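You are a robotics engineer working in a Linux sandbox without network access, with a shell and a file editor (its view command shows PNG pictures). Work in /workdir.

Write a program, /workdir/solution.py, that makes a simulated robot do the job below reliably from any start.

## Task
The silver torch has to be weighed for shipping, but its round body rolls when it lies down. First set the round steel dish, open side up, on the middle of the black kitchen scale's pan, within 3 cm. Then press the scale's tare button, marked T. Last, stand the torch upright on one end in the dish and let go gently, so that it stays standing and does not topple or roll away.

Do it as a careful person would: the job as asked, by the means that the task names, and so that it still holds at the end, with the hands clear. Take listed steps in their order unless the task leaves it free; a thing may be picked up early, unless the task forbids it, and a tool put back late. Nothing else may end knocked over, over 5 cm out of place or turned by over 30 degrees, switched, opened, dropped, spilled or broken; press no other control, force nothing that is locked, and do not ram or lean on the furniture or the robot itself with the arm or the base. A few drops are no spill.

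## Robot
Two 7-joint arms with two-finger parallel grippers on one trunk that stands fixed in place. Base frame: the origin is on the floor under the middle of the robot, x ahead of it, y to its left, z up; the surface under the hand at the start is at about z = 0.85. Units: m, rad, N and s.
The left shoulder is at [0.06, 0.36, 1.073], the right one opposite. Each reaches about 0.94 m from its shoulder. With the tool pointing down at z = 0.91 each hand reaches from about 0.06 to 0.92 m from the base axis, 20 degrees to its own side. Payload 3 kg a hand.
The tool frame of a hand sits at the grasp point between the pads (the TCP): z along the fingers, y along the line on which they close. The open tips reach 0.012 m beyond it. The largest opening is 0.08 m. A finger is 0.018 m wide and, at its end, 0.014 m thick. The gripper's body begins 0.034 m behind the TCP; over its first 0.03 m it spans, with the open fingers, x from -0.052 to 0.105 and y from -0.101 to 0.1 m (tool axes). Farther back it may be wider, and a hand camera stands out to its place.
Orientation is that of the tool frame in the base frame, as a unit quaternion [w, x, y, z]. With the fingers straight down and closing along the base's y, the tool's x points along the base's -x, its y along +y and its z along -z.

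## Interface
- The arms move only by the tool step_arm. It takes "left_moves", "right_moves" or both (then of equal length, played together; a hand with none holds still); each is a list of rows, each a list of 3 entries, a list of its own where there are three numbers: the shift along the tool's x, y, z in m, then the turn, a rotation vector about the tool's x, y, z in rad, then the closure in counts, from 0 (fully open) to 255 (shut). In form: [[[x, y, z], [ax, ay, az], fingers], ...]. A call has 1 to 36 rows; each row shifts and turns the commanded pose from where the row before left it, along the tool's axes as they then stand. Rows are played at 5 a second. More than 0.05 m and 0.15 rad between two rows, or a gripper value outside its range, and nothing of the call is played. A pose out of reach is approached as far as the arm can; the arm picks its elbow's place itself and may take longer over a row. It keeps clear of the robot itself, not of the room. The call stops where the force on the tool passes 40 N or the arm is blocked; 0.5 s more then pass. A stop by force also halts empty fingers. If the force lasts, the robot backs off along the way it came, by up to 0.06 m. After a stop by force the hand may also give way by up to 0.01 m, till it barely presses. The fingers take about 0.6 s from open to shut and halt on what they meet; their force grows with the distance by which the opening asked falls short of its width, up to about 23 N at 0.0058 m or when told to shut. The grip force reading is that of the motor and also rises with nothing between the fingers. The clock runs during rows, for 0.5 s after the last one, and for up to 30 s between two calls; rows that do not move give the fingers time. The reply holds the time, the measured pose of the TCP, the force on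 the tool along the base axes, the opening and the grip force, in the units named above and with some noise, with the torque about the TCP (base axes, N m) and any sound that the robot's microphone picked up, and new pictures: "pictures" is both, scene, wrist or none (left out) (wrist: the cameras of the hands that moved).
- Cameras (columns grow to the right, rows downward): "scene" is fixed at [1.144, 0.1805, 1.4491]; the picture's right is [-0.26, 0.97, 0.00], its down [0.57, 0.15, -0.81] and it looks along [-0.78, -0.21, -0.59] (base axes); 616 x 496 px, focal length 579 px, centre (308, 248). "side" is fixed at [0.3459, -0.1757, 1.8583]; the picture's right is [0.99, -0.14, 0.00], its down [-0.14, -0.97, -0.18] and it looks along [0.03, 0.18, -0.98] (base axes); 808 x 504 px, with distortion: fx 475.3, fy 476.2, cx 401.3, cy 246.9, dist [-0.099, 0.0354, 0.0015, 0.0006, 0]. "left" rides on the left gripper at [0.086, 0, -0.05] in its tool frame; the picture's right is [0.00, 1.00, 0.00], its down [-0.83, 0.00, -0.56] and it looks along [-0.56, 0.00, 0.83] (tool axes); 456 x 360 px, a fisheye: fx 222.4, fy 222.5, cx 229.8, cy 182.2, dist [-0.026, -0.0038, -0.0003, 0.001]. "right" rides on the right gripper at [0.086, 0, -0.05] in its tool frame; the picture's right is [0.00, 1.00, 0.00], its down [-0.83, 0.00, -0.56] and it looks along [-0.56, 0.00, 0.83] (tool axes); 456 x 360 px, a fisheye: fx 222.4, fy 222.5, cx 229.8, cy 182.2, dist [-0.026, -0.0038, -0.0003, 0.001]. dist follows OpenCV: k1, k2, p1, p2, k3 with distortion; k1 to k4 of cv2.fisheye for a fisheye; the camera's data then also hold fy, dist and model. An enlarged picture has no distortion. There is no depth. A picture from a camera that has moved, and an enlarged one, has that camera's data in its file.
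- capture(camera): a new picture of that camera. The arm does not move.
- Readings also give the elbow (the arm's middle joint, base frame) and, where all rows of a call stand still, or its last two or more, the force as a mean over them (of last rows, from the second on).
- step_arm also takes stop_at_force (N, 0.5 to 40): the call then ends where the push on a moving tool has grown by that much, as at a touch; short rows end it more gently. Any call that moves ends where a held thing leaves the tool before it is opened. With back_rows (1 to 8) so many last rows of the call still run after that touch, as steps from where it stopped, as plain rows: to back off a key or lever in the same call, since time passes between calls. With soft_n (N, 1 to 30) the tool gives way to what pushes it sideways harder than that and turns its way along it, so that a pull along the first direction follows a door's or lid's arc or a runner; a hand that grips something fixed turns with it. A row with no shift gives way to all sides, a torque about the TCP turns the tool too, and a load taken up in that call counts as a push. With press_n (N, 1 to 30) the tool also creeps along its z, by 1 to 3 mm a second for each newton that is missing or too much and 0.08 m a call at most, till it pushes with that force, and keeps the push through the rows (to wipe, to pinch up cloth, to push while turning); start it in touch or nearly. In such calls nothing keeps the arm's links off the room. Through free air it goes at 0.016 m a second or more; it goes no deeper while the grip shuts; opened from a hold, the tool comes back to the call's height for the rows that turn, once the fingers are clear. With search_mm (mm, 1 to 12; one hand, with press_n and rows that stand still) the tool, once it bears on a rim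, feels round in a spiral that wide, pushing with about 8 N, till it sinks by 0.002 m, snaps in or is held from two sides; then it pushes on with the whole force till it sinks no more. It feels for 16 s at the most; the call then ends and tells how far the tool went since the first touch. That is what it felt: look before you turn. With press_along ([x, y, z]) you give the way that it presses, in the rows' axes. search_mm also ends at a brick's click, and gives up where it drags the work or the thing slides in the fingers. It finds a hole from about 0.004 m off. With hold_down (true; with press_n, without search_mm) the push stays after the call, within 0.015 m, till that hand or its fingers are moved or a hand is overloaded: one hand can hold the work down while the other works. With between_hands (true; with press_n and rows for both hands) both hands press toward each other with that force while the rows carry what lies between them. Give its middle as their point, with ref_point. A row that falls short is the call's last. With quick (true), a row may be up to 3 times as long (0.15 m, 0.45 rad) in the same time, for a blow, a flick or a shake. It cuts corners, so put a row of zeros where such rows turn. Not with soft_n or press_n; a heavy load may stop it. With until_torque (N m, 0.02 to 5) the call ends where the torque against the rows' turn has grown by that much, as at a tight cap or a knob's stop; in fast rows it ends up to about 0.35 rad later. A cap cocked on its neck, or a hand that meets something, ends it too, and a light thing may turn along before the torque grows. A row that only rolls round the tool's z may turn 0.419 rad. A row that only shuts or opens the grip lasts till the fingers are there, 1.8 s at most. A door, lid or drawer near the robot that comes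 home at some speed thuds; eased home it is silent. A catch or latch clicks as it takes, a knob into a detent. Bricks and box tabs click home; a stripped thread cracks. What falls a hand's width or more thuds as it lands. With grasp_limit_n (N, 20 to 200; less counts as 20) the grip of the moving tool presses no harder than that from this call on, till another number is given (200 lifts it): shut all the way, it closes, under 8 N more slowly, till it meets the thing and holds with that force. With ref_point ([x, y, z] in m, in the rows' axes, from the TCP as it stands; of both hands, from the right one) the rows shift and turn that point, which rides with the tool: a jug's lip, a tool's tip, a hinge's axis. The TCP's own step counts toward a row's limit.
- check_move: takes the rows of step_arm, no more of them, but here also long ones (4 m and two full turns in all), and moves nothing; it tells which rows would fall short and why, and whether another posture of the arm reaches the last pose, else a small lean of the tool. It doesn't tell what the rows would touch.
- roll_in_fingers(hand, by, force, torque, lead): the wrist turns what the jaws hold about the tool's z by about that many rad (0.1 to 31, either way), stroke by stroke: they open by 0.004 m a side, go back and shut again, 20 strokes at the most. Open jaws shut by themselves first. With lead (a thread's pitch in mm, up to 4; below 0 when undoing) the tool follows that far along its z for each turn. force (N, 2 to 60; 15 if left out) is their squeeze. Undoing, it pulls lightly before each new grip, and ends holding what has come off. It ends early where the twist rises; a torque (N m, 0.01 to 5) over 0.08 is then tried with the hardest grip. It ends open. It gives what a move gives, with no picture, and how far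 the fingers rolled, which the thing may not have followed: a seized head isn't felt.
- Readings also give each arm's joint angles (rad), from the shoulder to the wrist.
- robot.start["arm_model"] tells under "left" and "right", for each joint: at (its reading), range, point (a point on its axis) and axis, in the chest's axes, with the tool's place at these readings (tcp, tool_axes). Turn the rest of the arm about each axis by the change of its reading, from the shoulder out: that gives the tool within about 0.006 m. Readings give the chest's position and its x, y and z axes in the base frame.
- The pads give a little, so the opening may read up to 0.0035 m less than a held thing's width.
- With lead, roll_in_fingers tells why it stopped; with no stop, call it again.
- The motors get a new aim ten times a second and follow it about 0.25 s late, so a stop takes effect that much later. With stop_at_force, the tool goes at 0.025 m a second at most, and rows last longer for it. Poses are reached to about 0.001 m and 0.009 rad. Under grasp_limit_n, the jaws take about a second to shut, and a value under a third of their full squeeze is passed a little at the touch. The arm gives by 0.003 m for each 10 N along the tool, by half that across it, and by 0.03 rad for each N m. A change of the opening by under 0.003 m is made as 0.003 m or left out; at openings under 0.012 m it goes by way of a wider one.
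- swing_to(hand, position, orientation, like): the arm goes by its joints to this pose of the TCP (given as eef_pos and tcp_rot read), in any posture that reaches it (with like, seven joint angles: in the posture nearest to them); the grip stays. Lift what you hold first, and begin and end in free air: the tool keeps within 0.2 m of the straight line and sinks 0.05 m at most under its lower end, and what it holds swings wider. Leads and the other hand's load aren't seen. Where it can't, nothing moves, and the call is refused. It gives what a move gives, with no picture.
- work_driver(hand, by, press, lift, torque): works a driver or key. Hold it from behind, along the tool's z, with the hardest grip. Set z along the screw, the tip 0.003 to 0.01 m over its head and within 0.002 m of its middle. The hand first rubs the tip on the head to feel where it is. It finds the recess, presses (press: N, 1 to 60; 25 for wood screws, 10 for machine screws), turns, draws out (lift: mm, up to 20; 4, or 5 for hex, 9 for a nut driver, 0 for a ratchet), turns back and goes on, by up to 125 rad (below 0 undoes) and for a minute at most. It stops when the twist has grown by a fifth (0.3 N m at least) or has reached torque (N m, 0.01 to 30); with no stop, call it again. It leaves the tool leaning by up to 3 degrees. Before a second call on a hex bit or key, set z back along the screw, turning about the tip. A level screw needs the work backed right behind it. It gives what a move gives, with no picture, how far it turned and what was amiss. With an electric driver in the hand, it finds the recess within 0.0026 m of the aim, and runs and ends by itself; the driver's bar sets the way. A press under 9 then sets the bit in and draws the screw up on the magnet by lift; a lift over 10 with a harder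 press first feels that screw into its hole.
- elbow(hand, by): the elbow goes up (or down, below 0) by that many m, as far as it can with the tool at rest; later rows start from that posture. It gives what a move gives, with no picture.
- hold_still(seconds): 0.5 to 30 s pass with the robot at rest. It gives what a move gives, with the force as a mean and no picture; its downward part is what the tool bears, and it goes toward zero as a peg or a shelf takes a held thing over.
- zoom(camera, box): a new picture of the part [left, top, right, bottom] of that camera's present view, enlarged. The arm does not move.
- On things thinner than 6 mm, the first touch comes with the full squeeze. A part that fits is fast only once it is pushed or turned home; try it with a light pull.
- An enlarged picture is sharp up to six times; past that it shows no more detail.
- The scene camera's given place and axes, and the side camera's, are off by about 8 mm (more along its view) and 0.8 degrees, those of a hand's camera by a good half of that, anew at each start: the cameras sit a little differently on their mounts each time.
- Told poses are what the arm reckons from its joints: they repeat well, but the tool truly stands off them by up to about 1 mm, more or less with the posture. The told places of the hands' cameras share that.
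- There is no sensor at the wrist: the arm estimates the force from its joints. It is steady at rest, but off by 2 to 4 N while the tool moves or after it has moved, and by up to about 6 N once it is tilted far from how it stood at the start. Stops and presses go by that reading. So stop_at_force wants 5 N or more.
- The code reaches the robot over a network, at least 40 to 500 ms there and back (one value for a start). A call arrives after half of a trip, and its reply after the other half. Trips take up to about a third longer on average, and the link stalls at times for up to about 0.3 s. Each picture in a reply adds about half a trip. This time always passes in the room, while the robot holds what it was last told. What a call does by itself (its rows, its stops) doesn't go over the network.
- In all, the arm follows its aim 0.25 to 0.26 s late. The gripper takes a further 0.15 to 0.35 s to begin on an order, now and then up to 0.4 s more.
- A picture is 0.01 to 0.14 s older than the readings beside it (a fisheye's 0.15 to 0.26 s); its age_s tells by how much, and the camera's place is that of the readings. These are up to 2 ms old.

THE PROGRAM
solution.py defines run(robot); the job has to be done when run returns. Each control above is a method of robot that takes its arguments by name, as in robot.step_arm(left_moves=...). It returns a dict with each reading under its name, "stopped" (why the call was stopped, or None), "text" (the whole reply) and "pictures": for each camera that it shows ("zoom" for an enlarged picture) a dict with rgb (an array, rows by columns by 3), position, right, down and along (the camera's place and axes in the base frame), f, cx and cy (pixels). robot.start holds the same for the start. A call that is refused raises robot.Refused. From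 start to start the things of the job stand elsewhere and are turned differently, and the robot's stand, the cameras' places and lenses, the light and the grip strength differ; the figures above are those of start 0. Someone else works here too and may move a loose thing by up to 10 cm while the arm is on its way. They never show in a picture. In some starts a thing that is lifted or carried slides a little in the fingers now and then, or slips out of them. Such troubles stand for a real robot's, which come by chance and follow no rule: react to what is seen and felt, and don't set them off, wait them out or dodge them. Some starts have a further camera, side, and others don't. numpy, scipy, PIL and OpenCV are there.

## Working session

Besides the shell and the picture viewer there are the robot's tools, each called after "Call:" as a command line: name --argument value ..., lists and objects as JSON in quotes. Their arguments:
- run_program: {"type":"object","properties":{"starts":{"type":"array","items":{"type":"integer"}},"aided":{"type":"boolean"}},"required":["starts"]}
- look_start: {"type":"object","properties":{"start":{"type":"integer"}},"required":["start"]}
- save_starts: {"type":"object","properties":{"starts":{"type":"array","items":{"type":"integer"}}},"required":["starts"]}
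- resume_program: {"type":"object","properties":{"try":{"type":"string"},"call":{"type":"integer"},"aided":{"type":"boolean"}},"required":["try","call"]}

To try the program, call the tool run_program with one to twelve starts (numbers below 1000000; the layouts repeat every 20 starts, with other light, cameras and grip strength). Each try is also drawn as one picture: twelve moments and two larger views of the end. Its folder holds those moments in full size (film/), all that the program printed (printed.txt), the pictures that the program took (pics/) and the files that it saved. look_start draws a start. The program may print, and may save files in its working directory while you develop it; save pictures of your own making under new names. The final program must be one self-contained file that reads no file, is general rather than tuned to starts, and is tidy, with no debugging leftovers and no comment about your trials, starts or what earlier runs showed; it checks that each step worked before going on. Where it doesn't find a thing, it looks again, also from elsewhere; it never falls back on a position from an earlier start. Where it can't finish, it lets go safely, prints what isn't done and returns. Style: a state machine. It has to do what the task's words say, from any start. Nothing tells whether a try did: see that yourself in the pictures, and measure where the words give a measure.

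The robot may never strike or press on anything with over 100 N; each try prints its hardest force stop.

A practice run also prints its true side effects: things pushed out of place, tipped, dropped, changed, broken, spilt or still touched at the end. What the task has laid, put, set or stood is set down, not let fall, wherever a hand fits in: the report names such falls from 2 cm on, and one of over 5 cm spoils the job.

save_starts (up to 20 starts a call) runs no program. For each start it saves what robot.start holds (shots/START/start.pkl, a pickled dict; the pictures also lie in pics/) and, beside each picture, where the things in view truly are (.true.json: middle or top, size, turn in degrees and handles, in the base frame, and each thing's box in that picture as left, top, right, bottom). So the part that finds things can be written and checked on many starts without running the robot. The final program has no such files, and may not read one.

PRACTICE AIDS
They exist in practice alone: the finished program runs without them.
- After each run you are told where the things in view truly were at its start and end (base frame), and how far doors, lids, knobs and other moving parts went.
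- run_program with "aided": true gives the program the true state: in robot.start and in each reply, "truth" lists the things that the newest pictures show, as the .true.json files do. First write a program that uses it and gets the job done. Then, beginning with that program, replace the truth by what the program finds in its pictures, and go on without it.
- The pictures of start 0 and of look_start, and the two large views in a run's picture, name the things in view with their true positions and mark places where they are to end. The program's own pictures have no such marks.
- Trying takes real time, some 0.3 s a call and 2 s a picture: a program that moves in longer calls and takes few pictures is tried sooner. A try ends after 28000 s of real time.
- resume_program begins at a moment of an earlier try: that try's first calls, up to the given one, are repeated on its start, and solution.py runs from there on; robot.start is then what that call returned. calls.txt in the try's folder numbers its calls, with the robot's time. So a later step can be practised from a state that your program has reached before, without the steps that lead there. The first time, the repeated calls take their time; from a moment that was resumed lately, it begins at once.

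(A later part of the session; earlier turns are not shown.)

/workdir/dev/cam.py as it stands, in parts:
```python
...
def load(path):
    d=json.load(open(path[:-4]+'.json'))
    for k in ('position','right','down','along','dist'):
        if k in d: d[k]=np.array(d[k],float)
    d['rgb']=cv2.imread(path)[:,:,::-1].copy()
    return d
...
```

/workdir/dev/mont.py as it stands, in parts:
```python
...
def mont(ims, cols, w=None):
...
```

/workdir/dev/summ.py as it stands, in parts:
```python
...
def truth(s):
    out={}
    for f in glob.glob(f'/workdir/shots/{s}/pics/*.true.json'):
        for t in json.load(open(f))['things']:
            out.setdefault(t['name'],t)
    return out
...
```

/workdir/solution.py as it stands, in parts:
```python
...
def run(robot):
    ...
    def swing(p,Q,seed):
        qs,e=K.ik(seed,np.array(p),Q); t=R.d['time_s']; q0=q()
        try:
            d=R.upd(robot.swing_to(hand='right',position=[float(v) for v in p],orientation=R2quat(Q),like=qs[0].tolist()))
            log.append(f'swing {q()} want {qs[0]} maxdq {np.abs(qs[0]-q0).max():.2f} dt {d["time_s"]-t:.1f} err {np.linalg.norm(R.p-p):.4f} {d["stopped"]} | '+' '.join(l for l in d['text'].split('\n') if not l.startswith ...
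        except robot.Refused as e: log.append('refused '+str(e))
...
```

View /workdir/dev/m1.png

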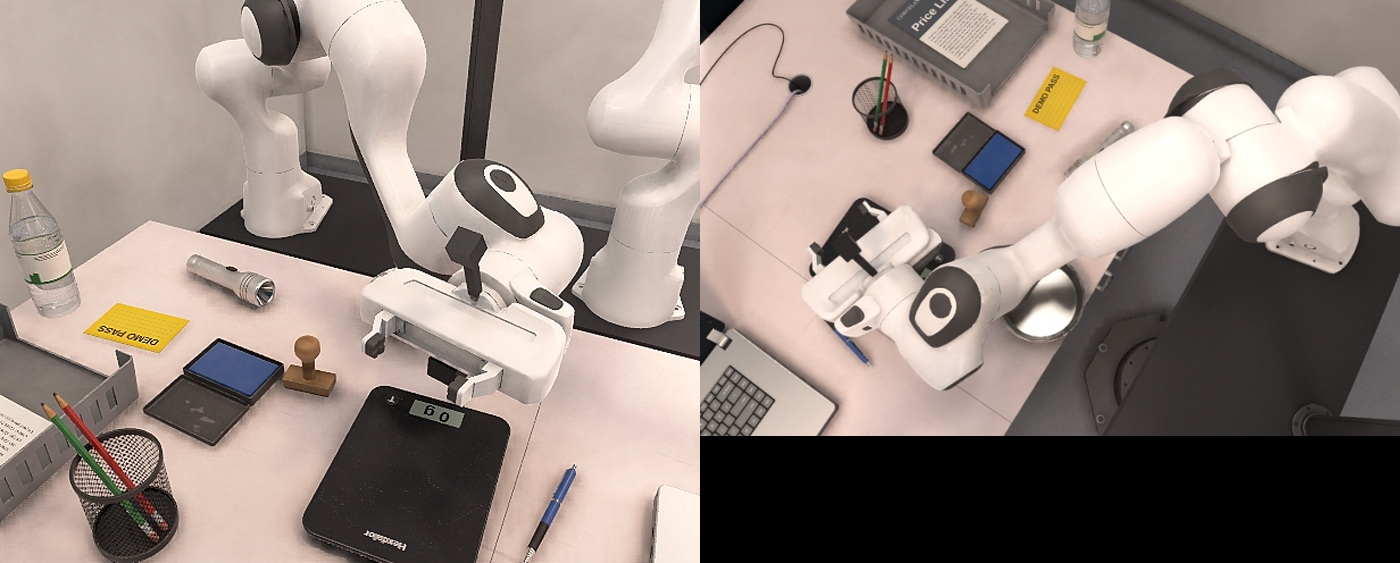

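```bash
cd /workdir; mkdir -p dev/src; cat > dev/src/a_base.py <<'E'
"""Set the steel dish on the kitchen scale, tare the scale, and stand the torch in the dish.

The things are found by fitting their outlines to the edges in the pictures. Arm moves are
rehearsed on a model of the arm against a map of what stands on the table. A state machine
(class Job) runs the steps, checks each one, and looks again when a thing has moved or slipped.

A pose is a 4 x 4 matrix in the base frame; most functions also take stacks of poses.
"""
import itertools

import cv2
import numpy as np
from scipy import ndimage
from scipy.spatial.transform import Rotation

TABLE = 0.85                              # height of the table top
AREA = ((0.16, 1.0), (-0.68, 0.68))       # x and y range in which things are sought


# ---------------------------------------------------------------------------- poses

def pose(position=(0, 0, 0), turn=(0, 0, 0)):
    position, turn = np.broadcast_arrays(np.array(position, float), np.array(turn, float))
    result = np.tile(np.eye(4), position.shape[:-1] + (1, 1))
    result[..., :3, :3] = Rotation.from_rotvec(turn.reshape(-1, 3).copy()).as_matrix().reshape(
        turn.shape + (3,))
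    result[..., :3, 3] = position
    return result


def shift(x=0.0, y=0.0, z=0.0):
    return pose((x, y, z))


def turn(x=0.0, y=0.0, z=0.0):
    return pose(turn=(x, y, z))


def rotvec(poses):
    matrices = poses[..., :3, :3]
    return Rotation.from_matrix(matrices.reshape(-1, 3, 3)).as_rotvec().reshape(matrices.shape[:-1])


def place_of(poses):
    return poses[..., :3, 3]


def apply(poses, points):
    return points @ np.swapaxes(poses[..., :3, :3], -1, -2) + poses[..., None, :3, 3]


def moved_to(start, position):
    return pose(position, rotvec(start))


def distance(a, b):
    """Distance between two poses as seen from above."""
    return float(np.linalg.norm((place_of(a) - place_of(b))[:2]))


def heading(vector):
    return float(np.arctan2(vector[1], vector[0]))


def lean(of):
    """Angle between a pose's z axis and the vertical."""
    return float(np.arccos(np.clip(of[2, 2], -1, 1)))


def between(a, b, count):
    """count poses in even steps from a (left out) to b, along a new first axis."""
    a, b = np.broadcast_arrays(a, b)
    share = (np.arange(1, count + 1) / count).reshape((-1,) + (1,) * (a.ndim - 1))
    steps = a @ pose(turn=share * rotvec(inverse(a) @ b))
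    steps[..., :3, 3] = place_of(a) + share * (place_of(b) - place_of(a))
    return steps


inverse = np.linalg.inv
DOWN = turn(y=np.pi)                      # fingers straight down, camera towards the robot


# ---------------------------------------------------------------------------- the things

def circle(radius, z, angles):
    """Points and tangents on a circle round the z axis."""
    cos, sin = np.cos(angles), np.sin(angles)
    return (np.stack([radius * cos, radius * sin, z + 0 * cos], -1),
            np.stack([-sin, cos, 0 * cos], -1))


def rectangle(x_range, y_range, z, corner, step):
    """Points and tangents on the straight parts of a level rectangle."""
    points, tangents = [], []
    for x in np.arange(x_range[0] + corner, x_range[1] - corner, step):
        points += [(x, y, z) for y in y_range]
        tangents += [(1, 0, 0)] * 2
    for y in np.arange(y_range[0] + corner, y_range[1] - corner, step):
        points += [(x, y, z) for x in x_range]
        tangents += [(0, 1, 0)] * 2
    return np.array(points), np.array(tangents, float)


def joined(parts):
    return tuple(np.concatenate(group, -2) for group in zip(*parts))


class Dish:
    """Origin in the middle of its foot, z up."""
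    RIM, HEIGHT, FLOOR_RADIUS, FLOOR = 0.0715, 0.042, 0.060, 0.014
    WALL_SLOPE = np.radians(18)
    EDGE_HEIGHT = HEIGHT
    ROUND = np.linspace(0, 2 * np.pi, 36, endpoint=False)
    BALLS = np.array([(*point, 0.021) for point in circle(0.055, 0.021, ROUND[::3])[0]]
                     + [(0, 0, 0.021, 0.021)])

    @classmethod
    def outline(cls, eyes):
        """Edge points, their tangents and weights, as seen from eyes (all in its own frame)."""
        rim = circle(cls.RIM, cls.HEIGHT, cls.ROUND)
        floor = circle(cls.FLOOR_RADIUS, cls.FLOOR, cls.ROUND)
        sight = eyes[:, None] - floor[0]
        at_rim = floor[0] + sight * (cls.HEIGHT - cls.FLOOR) / np.maximum(sight[..., 2:], 1e-3)
        clear = np.linalg.norm(at_rim[..., :2], axis=-1) < cls.RIM - 0.004
        return *joined([rim, floor]), np.concatenate([np.ones(clear.shape), clear], 1)

    @staticmethod
    def resting():
        return [pose()]


class Scale:
    """Origin on the table under the middle of the pan, x away from the display."""
    TOP = 0.018
    BODY = ((-0.128, 0.092), (-0.085, 0.085))
    DISPLAY = ((-0.1165, -0.0915), (-0.0305, 0.0305))
    BUTTON = (-0.104, -0.056, 0.021)
    EDGE_HEIGHT = TOP
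    EDGES = joined([rectangle(*BODY, TOP, 0.022, 0.012), rectangle(*DISPLAY, TOP, 0.003, 0.004)])

    @classmethod
    def outline(cls, eyes):
        return *cls.EDGES, np.ones((len(eyes), len(cls.EDGES[0])))

    @staticmethod
    def resting():
        return [turn(z=yaw) for yaw in np.radians(np.arange(0, 360, 4))]


class Torch:
    """Origin in the middle of its axis, z from the wide head to the tail."""
    HALF, HEAD, BARREL = 0.0835, 0.0215, 0.0152
    PROFILE = ((-HALF, -0.042, -0.020, HALF), (HEAD, HEAD, BARREL, BARREL))
    AXIS_HEIGHT, DROOP = 0.019, np.radians(2.3)       # as it lies on head and tail
    EDGE_HEIGHT = AXIS_HEIGHT
    STATIONS = np.linspace(-0.078, 0.078, 22)
    RADII = np.interp(STATIONS, *PROFILE)
    SLOPES = np.gradient(RADII, STATIONS)
    BALLS = np.column_stack([0 * RADII, 0 * RADII, STATIONS, RADII])[1::3]

    @classmethod
    def outline(cls, eyes):
        facing = np.arctan2(eyes[:, 1:2], eyes[:, :1])
        away = np.hypot(eyes[:, 1:2], eyes[:, :1]) + 1e-6
        graze = np.arccos(np.clip((cls.RADII + cls.SLOPES * (eyes[:, 2:] - cls.STATIONS)) / away,
                                  -1, 1))
        parts = [(circle(cls.RADII, cls.STATIONS, angle)[0], circle(cls.SLOPES, 1.0, angle)[0])
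                 for angle in (facing + graze, facing - graze)]
        for end, radius in ((-cls.HALF, cls.HEAD), (cls.HALF, cls.BARREL)):
            face_seen = eyes[:, 2:] / end > 1
            parts.append(circle(radius - 0.001, end,
                                facing + np.pi * face_seen + np.linspace(-0.9, 0.9, 9)))
        points, tangents = joined(parts)
        return points, tangents, np.ones(points.shape[:2])

    @classmethod
    def lying(cls, yaw):
        """Lying on a level top at z = 0, the tail towards yaw."""
        return shift(z=cls.AXIS_HEIGHT) @ turn(z=yaw) @ turn(y=np.pi / 2 + cls.DROOP)

    @classmethod
    def resting(cls):
        return [cls.lying(yaw) for yaw in np.radians(np.arange(0, 360, 5))]
E
cat > dev/src/b_vision.py <<'E'


# ---------------------------------------------------------------------------- seeing

def edge_field(rgb):
    """Thin edges as unit vectors of twice their normal's angle, so that the sign drops out."""
    image = cv2.GaussianBlur(rgb.astype(np.float32), (0, 0), 0.9)
    dx, dy = (cv2.Sobel(image, cv2.CV_32F, *order) / 8 for order in ((1, 0), (0, 1)))
    strongest = (dx * dx + dy * dy).argmax(2)[..., None]
    dx, dy = (np.take_along_axis(d, strongest, 2)[..., 0] for d in (dx, dy))
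    ridge = cv2.Canny((16 * dx).astype(np.int16), (16 * dy).astype(np.int16), 20, 36,
                      L2gradient=True) > 0
    weight = ridge / (dx * dx + dy * dy + np.float32(2.5 ** 2))
    return np.dstack([(dx * dx - dy * dy) * weight, 2 * dx * dy * weight])


def widened(field, sigma):
    field = cv2.GaussianBlur(field, (0, 0), sigma) * np.float32(sigma * np.sqrt(2 * np.pi))
    return field / np.maximum(1, np.hypot(field[..., :1], field[..., 1:]))


def sample(image, pixels):
    flat = pixels.reshape(-1, pixels.shape[-2], 2).astype(np.float32)
    values = cv2.remap(image, flat, None, cv2.INTER_LINEAR)
    return values.reshape(pixels.shape[:-1] + image.shape[2:])


def table_grid(step, height=0.0):
    x, y = np.meshgrid(*(np.arange(*limits, step) for limits in AREA), indexing="ij")
    return np.dstack([x, y, np.full(x.shape, TABLE + height)])


class View:
    """A picture with its camera, and with the parts of it that the robot's own arms hide."""

    def __init__(self, picture, balls):
        self.camera = picture
        self.rgb = np.ascontiguousarray(picture["rgb"])
        self.eye = np.array(picture["position"], float)
        self.axes = np.array([picture[key] for key in ("right", "down", "along")], float)
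        self.edges = edge_field(self.rgb)
        self.free_range = self._free_range(balls)
        self._fields = {}

    def project(self, points):
        camera = self.camera
        x, y, z = np.moveaxis((points - self.eye) @ self.axes.T, -1, 0)
        across = np.hypot(x, y) + 1e-9
        k = camera.get("dist")
        if camera.get("model") == "fisheye":
            angle = np.minimum(np.arctan2(across, z), 1.7)
            radius = angle * np.polyval([*k[::-1], 1], angle * angle)
        else:
            radius = np.minimum(across / np.maximum(z, 1e-3), 3)
            if k is not None:
                radius = radius * np.polyval([k[4], k[1], k[0], 1], np.minimum(radius ** 2, 1.5))
        return np.stack([camera["cx"] + camera["f"] * radius * x / across,
                         camera["cy"] + camera.get("fy", camera["f"]) * radius * y / across], -1)

    def _free_range(self, balls):
        """For each pixel, how far its ray runs before it meets the robot."""
        free = np.full(self.rgb.shape[:2], 9, np.float32)
        ranges = np.linalg.norm(balls[:, :3] - self.eye, axis=1)
        ring = circle(1, 0, np.linspace(0, 2 * np.pi, 16, endpoint=False))[0]
        for index in np.argsort(-ranges):
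            centre, radius, reach = balls[index, :3], balls[index, 3], ranges[index]
            sight = (centre - self.eye) / reach
            if reach > 1.2 * radius and sight @ self.axes[2] > 0.2:
                across = np.linalg.svd(sight[None])[2][1:]
                rim = centre + ring[:, :2] @ across * radius / np.sqrt(1 - (radius / reach) ** 2)
                cv2.fillConvexPoly(free, np.rint(self.project(rim)).astype(np.int32), float(reach))
        if self.camera.get("model") == "fisheye":
            rows, columns = np.indices(free.shape)
            off_centre = np.hypot(columns - free.shape[1] / 2, rows - free.shape[0] / 2)
            free[off_centre > 0.485 * free.shape[1]] = 0
        return cv2.erode(free, np.ones((5, 5)), borderType=cv2.BORDER_CONSTANT, borderValue=0)

    def sees(self, points, pixels):
        return sample(self.free_range, pixels) > np.linalg.norm(points - self.eye, axis=-1)

    def rectified(self, points):
        """The colours that lie behind a grid of points, and where the grid is in view."""
        pixels = self.project(points)
        return sample(self.rgb, pixels), self.sees(points, pixels)

    def support(self, thing, poses, slack):
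        """For each pose: the summed fit of its outline to the edges, and the share in view."""
        points, tangents, weights = thing.outline(apply(inverse(poses), self.eye[None])[:, 0])
        pixels = self.project(apply(poses, points))
        dx, dy = np.moveaxis(self.project(apply(poses, points + 1e-4 * tangents)) - pixels, -1, 0)
        sigma = slack * self.camera["f"] / np.linalg.norm(place_of(poses[0]) - self.eye)
        level = int(np.clip(np.rint(2 * np.log2(sigma)), 0, 8))
        if level not in self._fields:
            self._fields[level] = widened(self.edges, 2 ** (level / 2))
        edge = sample(self._fields[level], pixels)
        fit = (edge[..., 0] * (dy * dy - dx * dx) - edge[..., 1] * 2 * dx * dy) / (
            dx * dx + dy * dy + 1e-12)
        weights = weights / weights.sum(1, keepdims=True) * self.sees(apply(poses, points), pixels)
        return (np.maximum(fit, -0.2) * weights).sum(1), weights.sum(1)


def match(thing, poses, views, slack=0.0015):
    """How well the outline lies on edges in the views: about 1 at best, about 0 for chance."""
    fit, share = np.sum([view.support(thing, poses.reshape(-1, 4, 4), slack) for view in views], 0)
    return (fit / np.maximum(share, 0.5 * len(views))).reshape(poses.shape[:-2])


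def refine(thing, start, views, spread, frame=None):
    """The pose near start that fits the views best, and its match.

    spread says how far it may shift along and turn about the axes of frame (default: the base).
    """
    random = np.random.default_rng(0)
    pivot = moved_to(pose() if frame is None else frame, place_of(start))

    def varied(steps):
        return pivot @ pose(steps[..., :3], steps[..., 3:]) @ inverse(pivot) @ start

    mean, steps = np.zeros(6), random.normal(size=(400, 6)) * spread
    for slack in (0.004, 0.004, 0.003, 0.0025, 0.002, 0.0015, 0.001, 0.001):
        steps[0] = mean
        best = steps[np.argsort(-match(thing, varied(steps), views, slack))[:20]]
        mean = best.mean(0)
        steps = (mean + 0.3 * random.normal(size=(160, 20)) @ (best - mean)
                 + 0.06 * random.normal(size=(160, 6)) * spread)
    return varied(mean), float(match(thing, varied(mean), views))


def proposals(thing, views, rise, count):
    """The likeliest resting poses on a level top that lies rise above the table."""
    step, half = 0.003, 56
    grid = table_grid(step, rise + thing.EDGE_HEIGHT)
    field, cover = 0, 0
    for view in views:
        rgb, seen = view.rectified(grid)
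        field = field + widened(edge_field(rgb) * seen[..., None], 1.2)
        cover = cover + seen
    field = cv2.split((field / np.maximum(cover, 1.5)[..., None]).astype(np.float32))
    resting, maps = thing.resting(), []
    for rest in resting:
        points, tangents, weights = thing.outline(apply(inverse(rest), np.array([[0, 0, 9.0]])))
        points = apply(rest, points.reshape(-1, 3))
        along = tangents.reshape(-1, 3) @ rest[:3, :3].T
        weights = weights[0] * (np.abs(points[:, 2] - thing.EDGE_HEIGHT) < 0.025)
        cells = tuple(half + np.rint(points[:, :2].T / step).astype(int))
        twice = 2 * np.arctan2(along[:, 0], along[:, 1])
        total = 0
        for channel, wave in zip(field, (np.cos(twice), np.sin(twice))):
            kernel = np.zeros((2 * half + 1,) * 2, np.float32)
            np.add.at(kernel, cells, -wave * weights)
            total = total + cv2.filter2D(channel, -1, kernel, borderType=cv2.BORDER_CONSTANT)
        maps.append(total)
    maps, found = np.array(maps), []
    for _ in range(count):
        k, i, j = np.unravel_index(maps.argmax(), maps.shape)
        found.append(shift(*grid[i, j, :2], TABLE + rise) @ resting[k])
        alike = np.arange(k - 5, k + 6) % len(resting)
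        maps[alike, max(i - 10, 0):i + 11, max(j - 10, 0):j + 11] = -np.inf
    return found
E
cat > dev/src/c_arm.py <<'E'


# ---------------------------------------------------------------------------- the arms

class ArmModel:
    """Kinematics of one arm, and its shape as balls (x, y, z, radius)."""
    HAND = np.array([(0, y, z, radius) for y in np.linspace(-0.078, 0.078, 7)
                     for z, radius in ((-0.056, 0.023), (-0.08, 0.028))]
                    + [(0.086, 0, -0.054, 0.022), (0.05, 0, -0.085, 0.018),
                       (-0.036, 0, -0.052, 0.021), (0, 0, -0.13, 0.047), (0, 0.06, -0.125, 0.03),
                       (0, -0.06, -0.125, 0.03), (0, 0, -0.19, 0.05), (0, 0, -0.245, 0.05)])

    def __init__(self, start, side):
        model = start["arm_model"][side]
        chest = pose(start["chest position"])
        chest[:3, :3] = np.transpose(start["chest axes"])
        tool = pose(model["tcp"], Rotation.from_matrix(np.transpose(model["tool_axes"])).as_rotvec())
        self.sign = 1 if side == "left" else -1
        self.zero = np.array(model["at"])
        self.low, self.high = np.transpose(model["range"])
        self.points = apply(chest, np.array(model["point"]))
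        self.axes = np.array(model["axis"]) @ chest[:3, :3].T
        self.tool = chest @ tool

    def forward(self, joints):
        """For rows of joint angles: the tool's poses, and a point and the axis of each joint."""
        turns = pose(self.points, (joints - self.zero)[..., None] * self.axes) @ pose(-self.points)
        link, points, axes = np.tile(np.eye(4), (len(joints), 1, 1)), [], []
        for j in range(7):
            points.append(apply(link, self.points[j:j + 1]))
            axes.append(link[:, :3, :3] @ self.axes[j])
            link = link @ turns[:, j]
        return link @ self.tool, np.concatenate(points, 1), np.stack(axes, 1)

    def approach(self, joints, goals, rounds):
        """Move the joints as little as possible to the goals, as the robot's controller does."""
        for _ in range(rounds):
            tool, points, axes = self.forward(joints)
            error = np.concatenate([place_of(goals) - place_of(tool),
                                    0.3 * rotvec(goals @ inverse(tool))], 1)
            rates = np.concatenate([np.cross(axes, place_of(tool)[:, None] - points), 0.3 * axes], 2)
            gram = rates.transpose(0, 2, 1) @ rates + 1e-4 * np.eye(6)
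            step = (rates @ np.linalg.solve(gram, error[..., None]))[..., 0]
            step /= np.maximum(1, np.abs(step).max(1, keepdims=True) / 0.5)
            joints = np.clip(joints + step, self.low, self.high)
        return joints, np.linalg.norm(error, axis=1)

    def balls(self, joints, opening):
        """The arm as balls for rows of joint angles; the last four are the fingers."""
        tool, points, axes = self.forward(joints)
        shoulder, elbow, wrist = points[:, 1], points[:, 3], points[:, 5]
        back = axes[:, 4] * np.sign(np.sum(axes[:, 4] * (elbow - wrist), 1, keepdims=True))
        lobe = -self.sign * axes[:, 5]
        links = [(shoulder, 0.1), ((shoulder + points[:, 2]) / 2, 0.08), (points[:, 2], 0.085),
                 (elbow, 0.1), (wrist + 0.32 * back, 0.075), (wrist + 0.23 * back, 0.062),
                 (wrist + 0.15 * back + 0.06 * lobe, 0.045),
                 (wrist + 0.08 * back + 0.085 * lobe, 0.04),
                 (wrist + 0.08 * lobe, 0.052), (wrist, 0.058)]
        fingers = [(0, side * (opening / 2 + y), z, radius) for side in (-1, 1)
                   for y, z, radius in ((0.016, -0.02, 0.013), (0.006, 0.002, 0.011))]
        hand = np.vstack([self.HAND, fingers])
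        centres = np.concatenate([np.stack([link[0] for link in links], 1),
                                  apply(tool, hand[:, :3])], 1)
        radii = np.concatenate([[link[1] for link in links], hand[:, 3]])
        return np.dstack([centres, np.broadcast_to(radii, centres.shape[:2])])
E
cat > dev/build.sh <<'E'
#!/bin/bash
cd /workdir/dev; cat src/*.py > sol.py
if [ "$1" = "rec" ]; then cat sol.py recorder.py > ../solution.py; elif [ "$1" = "final" ]; then cp sol.py ../solution.py; fi
E
chmod +x dev/build.sh; dev/build.sh
cat > dev/off.py <<'E'
import sys, pickle, time; sys.path.insert(0,'/workdir/dev')
from sol import *; from summ import truth; from mont import mont
np.set_printoptions(precision=3,suppress=True,linewidth=160)
def views_of(d,start=None):
    start=start or d
    balls=np.vstack([ArmModel(start,s).balls(np.array([d[s+'_joint angles']]),d[s+'_width'])[0] for s in('left','right')])
    return {k:View(p,balls) for k,p in d['pictures'].items()}
def true_poses(T):
    o={}
    if 'steel parts dish' in T: o[Dish]=shift(*T['steel parts dish']['centre'][:2],T['steel parts dish']['centre'][2]-0.021)
    if 'kitchen scale pan' in T: o[Scale]=shift(*T['kitchen scale pan']['top'][:2],TABLE)@turn(z=np.radians(T['kitchen scale pan']['yaw']+90))
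    if 'torch' in T: o[Torch]=shift(*T['torch']['centre'][:2],TABLE)@Torch.lying(np.radians(T['torch']['yaw']+180))
    return o
def draw(v,things,scale=1,edges=False,mask=True):
    im=v.rgb.copy()
    if mask: im[v.free_range<5]=(im[v.free_range<5]*[0.6,0.6,1]).astype(np.uint8)
    if edges: im[np.hypot(v.edges[...,0],v.edges[...,1])>0.3]=(0,200,0)
    im=cv2.resize(im,None,fx=scale,fy=scale,interpolation=cv2.INTER_CUBIC)
    for th,p in things:
        pts,t,w=th.outline(apply(inverse(p),v.eye[None]))
        for q,ww in zip(v.project(apply(p,pts.reshape(-1,3))),w[0]):
            if ww: cv2.circle(im,tuple(np.rint((q+.5)*scale-.5).astype(int)),1,(255,0,0),-1)
    return im[:,:,::-1]
E
cat > /tmp/a.py <<'E'
import sys; sys.path.insert(0,'/workdir/dev')
from off import *
ims=[]
for s in range(20):
    d=pickle.load(open(f'/workdir/shots/{s}/start.pkl','rb')); V=views_of(d); P=true_poses(truth(s)); vs=list(V.values())
    line=f'{s:2d}'; res=[]
    for th in (Dish,Scale,Torch):
        t0=time.time(); c=proposals(th,vs,0,4); t1=time.time()
        r=sorted([refine(th,p,vs,(.005,.005,0,0,0,.05)) for p in c],key=lambda x:-x[1]); t2=time.time()
        p=r[0][0]; res.append((th,p)); ang=0 if th is Dish else np.degrees(np.linalg.norm(rotvec(inverse(p)@P[th])))
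        other=[x[1] for x in r if distance(x[0],P[th])>0.03 or (th is not Dish and np.linalg.norm(rotvec(inverse(x[0])@P[th]))>.5)]
        line+=f' | {th.__name__} e={distance(p,P[th])*1000:4.0f} a={ang:3.0f} m={r[0][1]:.2f} false={max(other+[0]):.2f} {t1-t0:.1f}+{t2-t1:.1f}s'
    print(line)
    if s in(0,8): ims+=[draw(v,res,1,edges=(s==8)) for v in vs]
cv2.imwrite('/workdir/dev/m1.png',mont(ims,4,500))
E
python3 /tmp/a.py
```

```text
 0 | Dish e=   7 a=  0 m=0.41 false=0.16 0.1+0.3s | Scale e=   4 a=  0 m=0.43 false=0.42 0.8+0.3s | Torch e=   5 a=  1 m=0.37 false=0.35 0.6+0.3s
 1 | Dish e=   2 a=  0 m=0.46 false=0.27 0.1+0.3s | Scale e=   2 a=  0 m=0.56 false=0.42 0.8+0.3s | Torch e= 892 a= 14 m=0.43 false=0.43 0.7+0.3s
 2 | Dish e=   7 a=  0 m=0.39 false=0.18 0.1+0.3s | Scale e=   4 a=  0 m=0.52 false=0.44 0.8+0.3s | Torch e=   8 a=  2 m=0.42 false=0.39 0.6+0.3s
 3 | Dish e=   4 a=  0 m=0.42 false=0.23 0.1+0.3s | Scale e=   5 a=  0 m=0.44 false=0.38 0.8+0.3s | Torch e=  10 a=  0 m=0.39 false=0.36 0.7+0.3s
 4 | Dish e=   7 a=  0 m=0.44 false=0.17 0.1+0.3s | Scale e=   9 a=  0 m=0.44 false=0.36 0.8+0.3s | Torch e=  10 a=  1 m=0.49 false=0.39 0.6+0.3s
 5 | Dish e=   0 a=  0 m=0.38 false=0.23 0.1+0.3s | Scale e=   2 a=  0 m=0.59 false=0.42 0.8+0.3s | Torch e=  13 a=  0 m=0.47 false=0.46 0.6+0.3s
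 6 | Dish e=   4 a=  0 m=0.43 false=0.24 0.1+0.3s | Scale e=   3 a=  0 m=0.48 false=0.42 0.7+0.3s | Torch e=   9 a=  2 m=0.41 false=0.40 0.6+0.3s
 7 | Dish e=  10 a=  0 m=0.44 false=0.20 0.1+0.3s | Scale e=   4 a=  1 m=0.40 false=0.33 0.8+0.3s | Torch e=  16 a=  2 m=0.39 false=0.36 0.6+0.3s
 8 | Dish e=   8 a=  0 m=0.36 false=0.17 0.1+0.3s | Scale e=   3 a=  1 m=0.40 false=0.38 0.8+0.3s | Torch e=   4 a=  0 m=0.46 false=0.45 0.6+0.3s
 9 | Dish e=   1 a=  0 m=0.36 false=0.24 0.1+0.3s | Scale e=   5 a=  1 m=0.40 false=0.33 0.8+0.3s | Torch e=   6 a=  1 m=0.37 false=0.36 0.6+0.3s
10 | Dish e=  12 a=  0 m=0.44 false=0.24 0.1+0.3s | Scale e= 461 a=  9 m=0.40 false=0.40 0.8+0.3s | Torch e=   5 a=  3 m=0.36 false=0.35 0.6+0.3s
11 | Dish e=   3 a=  0 m=0.37 false=0.18 0.1+0.3s | Scale e= 325 a=178 m=0.41 false=0.41 0.7+0.3s | Torch e=   6 a=  2 m=0.35 false=0.27 0.6+0.3s
12 | Dish e=   6 a=  0 m=0.41 false=0.28 0.1+0.3s | Scale e=   8 a=  0 m=0.41 false=0.38 0.8+0.3s | Torch e=  14 a=  0 m=0.35 false=0.30 0.6+0.3s
13 | Dish e=   6 a=  0 m=0.57 false=0.15 0.1+0.3s | Scale e=   9 a=  0 m=0.50 false=0.36 0.7+0.2s | Torch e=   7 a=  1 m=0.48 false=0.43 0.6+0.3s
14 | Dish e=   4 a=  0 m=0.48 false=0.22 0.1+0.3s | Scale e=   3 a=  0 m=0.57 false=0.45 0.8+0.3s | Torch e=   3 a=  0 m=0.43 false=0.39 0.7+0.3s
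15 | Dish e=  31 a=  0 m=0.34 false=0.34 0.1+0.3s | Scale e=   7 a=  0 m=0.39 false=0.36 0.8+0.3s | Torch e= 918 a=  8 m=0.36 false=0.36 0.7+0.3s
16 | Dish e=  12 a=  0 m=0.43 false=0.20 0.1+0.3s | Scale e=  11 a=  0 m=0.46 false=0.35 0.8+0.3s | Torch e=  15 a=  1 m=0.50 false=0.45 0.7+0.3s
17 | Dish e=   7 a=  0 m=0.38 false=0.18 0.1+0.3s | Scale e=  12 a=  1 m=0.32 false=0.30 0.8+0.3s | Torch e=  10 a=  1 m=0.47 false=0.39 0.7+0.3s
18 | Dish e=   3 a=  0 m=0.41 false=0.19 0.1+0.3s | Scale e=   5 a=  0 m=0.43 false=0.34 0.8+0.3s | Torch e= 141 a=165 m=0.33 false=0.33 0.7+0.3s
19 | Dish e=  12 a=  0 m=0.47 false=0.27 0.1+0.3s | Scale e=   7 a=  0 m=0.47 false=0.39 0.8+0.3s | Torch e=  12 a=  0 m=0.43 false=0.36 0.7+0.3s
```

View /workdir/dev/m1.png

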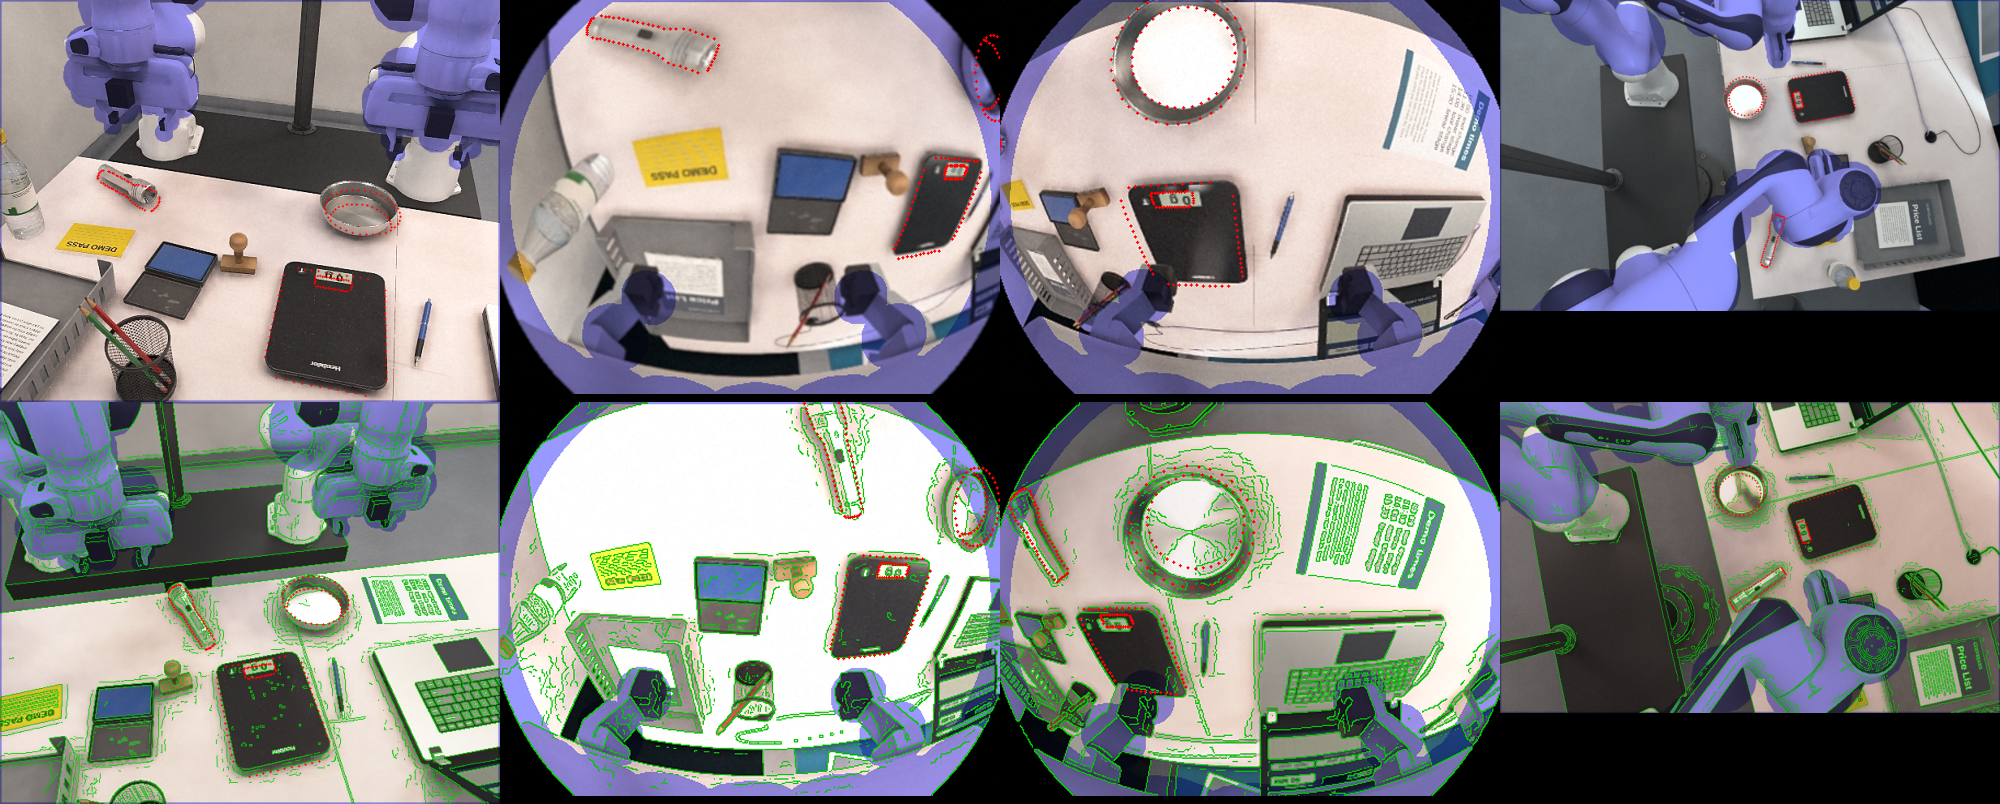

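```bash
cd /workdir; ls; ls dev dev/src; cat dev/src/a_base.py
```

```text
dev
pics
runs
shots
solution.py
start0
dev:
__pycache__
build.sh
cam.py
kin.py
m1.png
m2.png
m3.png
mont.py
off.py
sol.py
src
summ.py
xlib.py

dev/src:
a_base.py
b_vision.py
c_arm.py
"""Set the steel dish on the kitchen scale, tare the scale, and stand the torch in the dish.

The things are found by fitting their outlines to the edges in the pictures. Arm moves are
rehearsed on a model of the arm against a map of what stands on the table. A state machine
(class Job) runs the steps, checks each one, and looks again when a thing has moved or slipped.

A pose is a 4 x 4 matrix in the base frame; most functions also take stacks of poses.
"""
import itertools

import cv2
import numpy as np
from scipy import ndimage
from scipy.spatial.transform import Rotation

TABLE = 0.85                              # height of the table top
AREA = ((0.16, 1.0), (-0.68, 0.68))       # x and y range in which things are sought


# ---------------------------------------------------------------------------- poses

def pose(position=(0, 0, 0), turn=(0, 0, 0)):
    position, turn = np.broadcast_arrays(np.array(position, float), np.array(turn, float))
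    result = np.tile(np.eye(4), position.shape[:-1] + (1, 1))
    result[..., :3, :3] = Rotation.from_rotvec(turn.reshape(-1, 3).copy()).as_matrix().reshape(
        turn.shape + (3,))
    result[..., :3, 3] = position
    return result


def shift(x=0.0, y=0.0, z=0.0):
    return pose((x, y, z))


def turn(x=0.0, y=0.0, z=0.0):
    return pose(turn=(x, y, z))


def rotvec(poses):
    matrices = poses[..., :3, :3]
    return Rotation.from_matrix(matrices.reshape(-1, 3, 3)).as_rotvec().reshape(matrices.shape[:-1])


def place_of(poses):
    return poses[..., :3, 3]


def apply(poses, points):
    return points @ np.swapaxes(poses[..., :3, :3], -1, -2) + poses[..., None, :3, 3]


def moved_to(start, position):
    return pose(position, rotvec(start))


def distance(a, b):
    """Distance between two poses as seen from above."""
    return float(np.linalg.norm((place_of(a) - place_of(b))[:2]))


def heading(vector):
    return float(np.arctan2(vector[1], vector[0]))


def lean(of):
    """Angle between a pose's z axis and the vertical."""
    return float(np.arccos(np.clip(of[2, 2], -1, 1)))


def between(a, b, count):
    """count poses in even steps from a (left out) to b, along a new first axis."""
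    a, b = np.broadcast_arrays(a, b)
    share = (np.arange(1, count + 1) / count).reshape((-1,) + (1,) * (a.ndim - 1))
    steps = a @ pose(turn=share * rotvec(inverse(a) @ b))
    steps[..., :3, 3] = place_of(a) + share * (place_of(b) - place_of(a))
    return steps


inverse = np.linalg.inv
DOWN = turn(y=np.pi)                      # fingers straight down, camera towards the robot


# ---------------------------------------------------------------------------- the things

def circle(radius, z, angles):
    """Points and tangents on a circle round the z axis."""
    cos, sin = np.cos(angles), np.sin(angles)
    return (np.stack([radius * cos, radius * sin, z + 0 * cos], -1),
            np.stack([-sin, cos, 0 * cos], -1))


def rectangle(x_range, y_range, z, corner, step):
    """Points and tangents on the straight parts of a level rectangle."""
    points, tangents = [], []
    for x in np.arange(x_range[0] + corner, x_range[1] - corner, step):
        points += [(x, y, z) for y in y_range]
        tangents += [(1, 0, 0)] * 2
    for y in np.arange(y_range[0] + corner, y_range[1] - corner, step):
        points += [(x, y, z) for x in x_range]
        tangents += [(0, 1, 0)] * 2
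    return np.array(points), np.array(tangents, float)


def joined(parts):
    return tuple(np.concatenate(group, -2) for group in zip(*parts))


class Dish:
    """Origin in the middle of its foot, z up."""
    RIM, HEIGHT, FLOOR_RADIUS, FLOOR = 0.0715, 0.042, 0.060, 0.014
    WALL_SLOPE = np.radians(18)
    EDGE_HEIGHT = HEIGHT
    ROUND = np.linspace(0, 2 * np.pi, 36, endpoint=False)
    BALLS = np.array([(*point, 0.021) for point in circle(0.055, 0.021, ROUND[::3])[0]]
                     + [(0, 0, 0.021, 0.021)])

    @classmethod
    def outline(cls, eyes):
        """Edge points, their tangents and weights, as seen from eyes (all in its own frame)."""
        rim = circle(cls.RIM, cls.HEIGHT, cls.ROUND)
        floor = circle(cls.FLOOR_RADIUS, cls.FLOOR, cls.ROUND)
        sight = eyes[:, None] - floor[0]
        at_rim = floor[0] + sight * (cls.HEIGHT - cls.FLOOR) / np.maximum(sight[..., 2:], 1e-3)
        clear = np.linalg.norm(at_rim[..., :2], axis=-1) < cls.RIM - 0.004
        return *joined([rim, floor]), np.concatenate([np.ones(clear.shape), clear], 1)

    @staticmethod
    def resting():
        return [pose()]


class Scale:
    """Origin on the table under the middle of the pan, x away from the display."""
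    TOP = 0.018
    BODY = ((-0.128, 0.092), (-0.085, 0.085))
    DISPLAY = ((-0.1165, -0.0915), (-0.0305, 0.0305))
    BUTTON = (-0.104, -0.056, 0.021)
    EDGE_HEIGHT = TOP
    EDGES = joined([rectangle(*BODY, TOP, 0.022, 0.012), rectangle(*DISPLAY, TOP, 0.003, 0.004)])

    @classmethod
    def outline(cls, eyes):
        return *cls.EDGES, np.ones((len(eyes), len(cls.EDGES[0])))

    @staticmethod
    def resting():
        return [turn(z=yaw) for yaw in np.radians(np.arange(0, 360, 4))]


class Torch:
    """Origin in the middle of its axis, z from the wide head to the tail."""
    HALF, HEAD, BARREL = 0.0835, 0.0215, 0.0152
    PROFILE = ((-HALF, -0.042, -0.020, HALF), (HEAD, HEAD, BARREL, BARREL))
    AXIS_HEIGHT, DROOP = 0.019, np.radians(2.3)       # as it lies on head and tail
    EDGE_HEIGHT = AXIS_HEIGHT
    STATIONS = np.linspace(-0.078, 0.078, 22)
    RADII = np.interp(STATIONS, *PROFILE)
    SLOPES = np.gradient(RADII, STATIONS)
    BALLS = np.column_stack([0 * RADII, 0 * RADII, STATIONS, RADII])[1::3]

    @classmethod
    def outline(cls, eyes):
        facing = np.arctan2(eyes[:, 1:2], eyes[:, :1])
        away = np.hypot(eyes[:, 1:2], eyes[:, :1]) + 1e-6
        graze = np.arccos(np.clip((cls.RADII + cls.SLOPES * (eyes[:, 2:] - cls.STATIONS)) / away,
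                                  -1, 1))
        parts = [(circle(cls.RADII, cls.STATIONS, angle)[0], circle(cls.SLOPES, 1.0, angle)[0])
                 for angle in (facing + graze, facing - graze)]
        for end, radius in ((-cls.HALF, cls.HEAD), (cls.HALF, cls.BARREL)):
            face_seen = eyes[:, 2:] / end > 1
            parts.append(circle(radius - 0.001, end,
                                facing + np.pi * face_seen + np.linspace(-0.9, 0.9, 9)))
        points, tangents = joined(parts)
        return points, tangents, np.ones(points.shape[:2])

    @classmethod
    def lying(cls, yaw):
        """Lying on a level top at z = 0, the tail towards yaw."""
        return shift(z=cls.AXIS_HEIGHT) @ turn(z=yaw) @ turn(y=np.pi / 2 + cls.DROOP)

    @classmethod
    def resting(cls):
        return [cls.lying(yaw) for yaw in np.radians(np.arange(0, 360, 5))]
```

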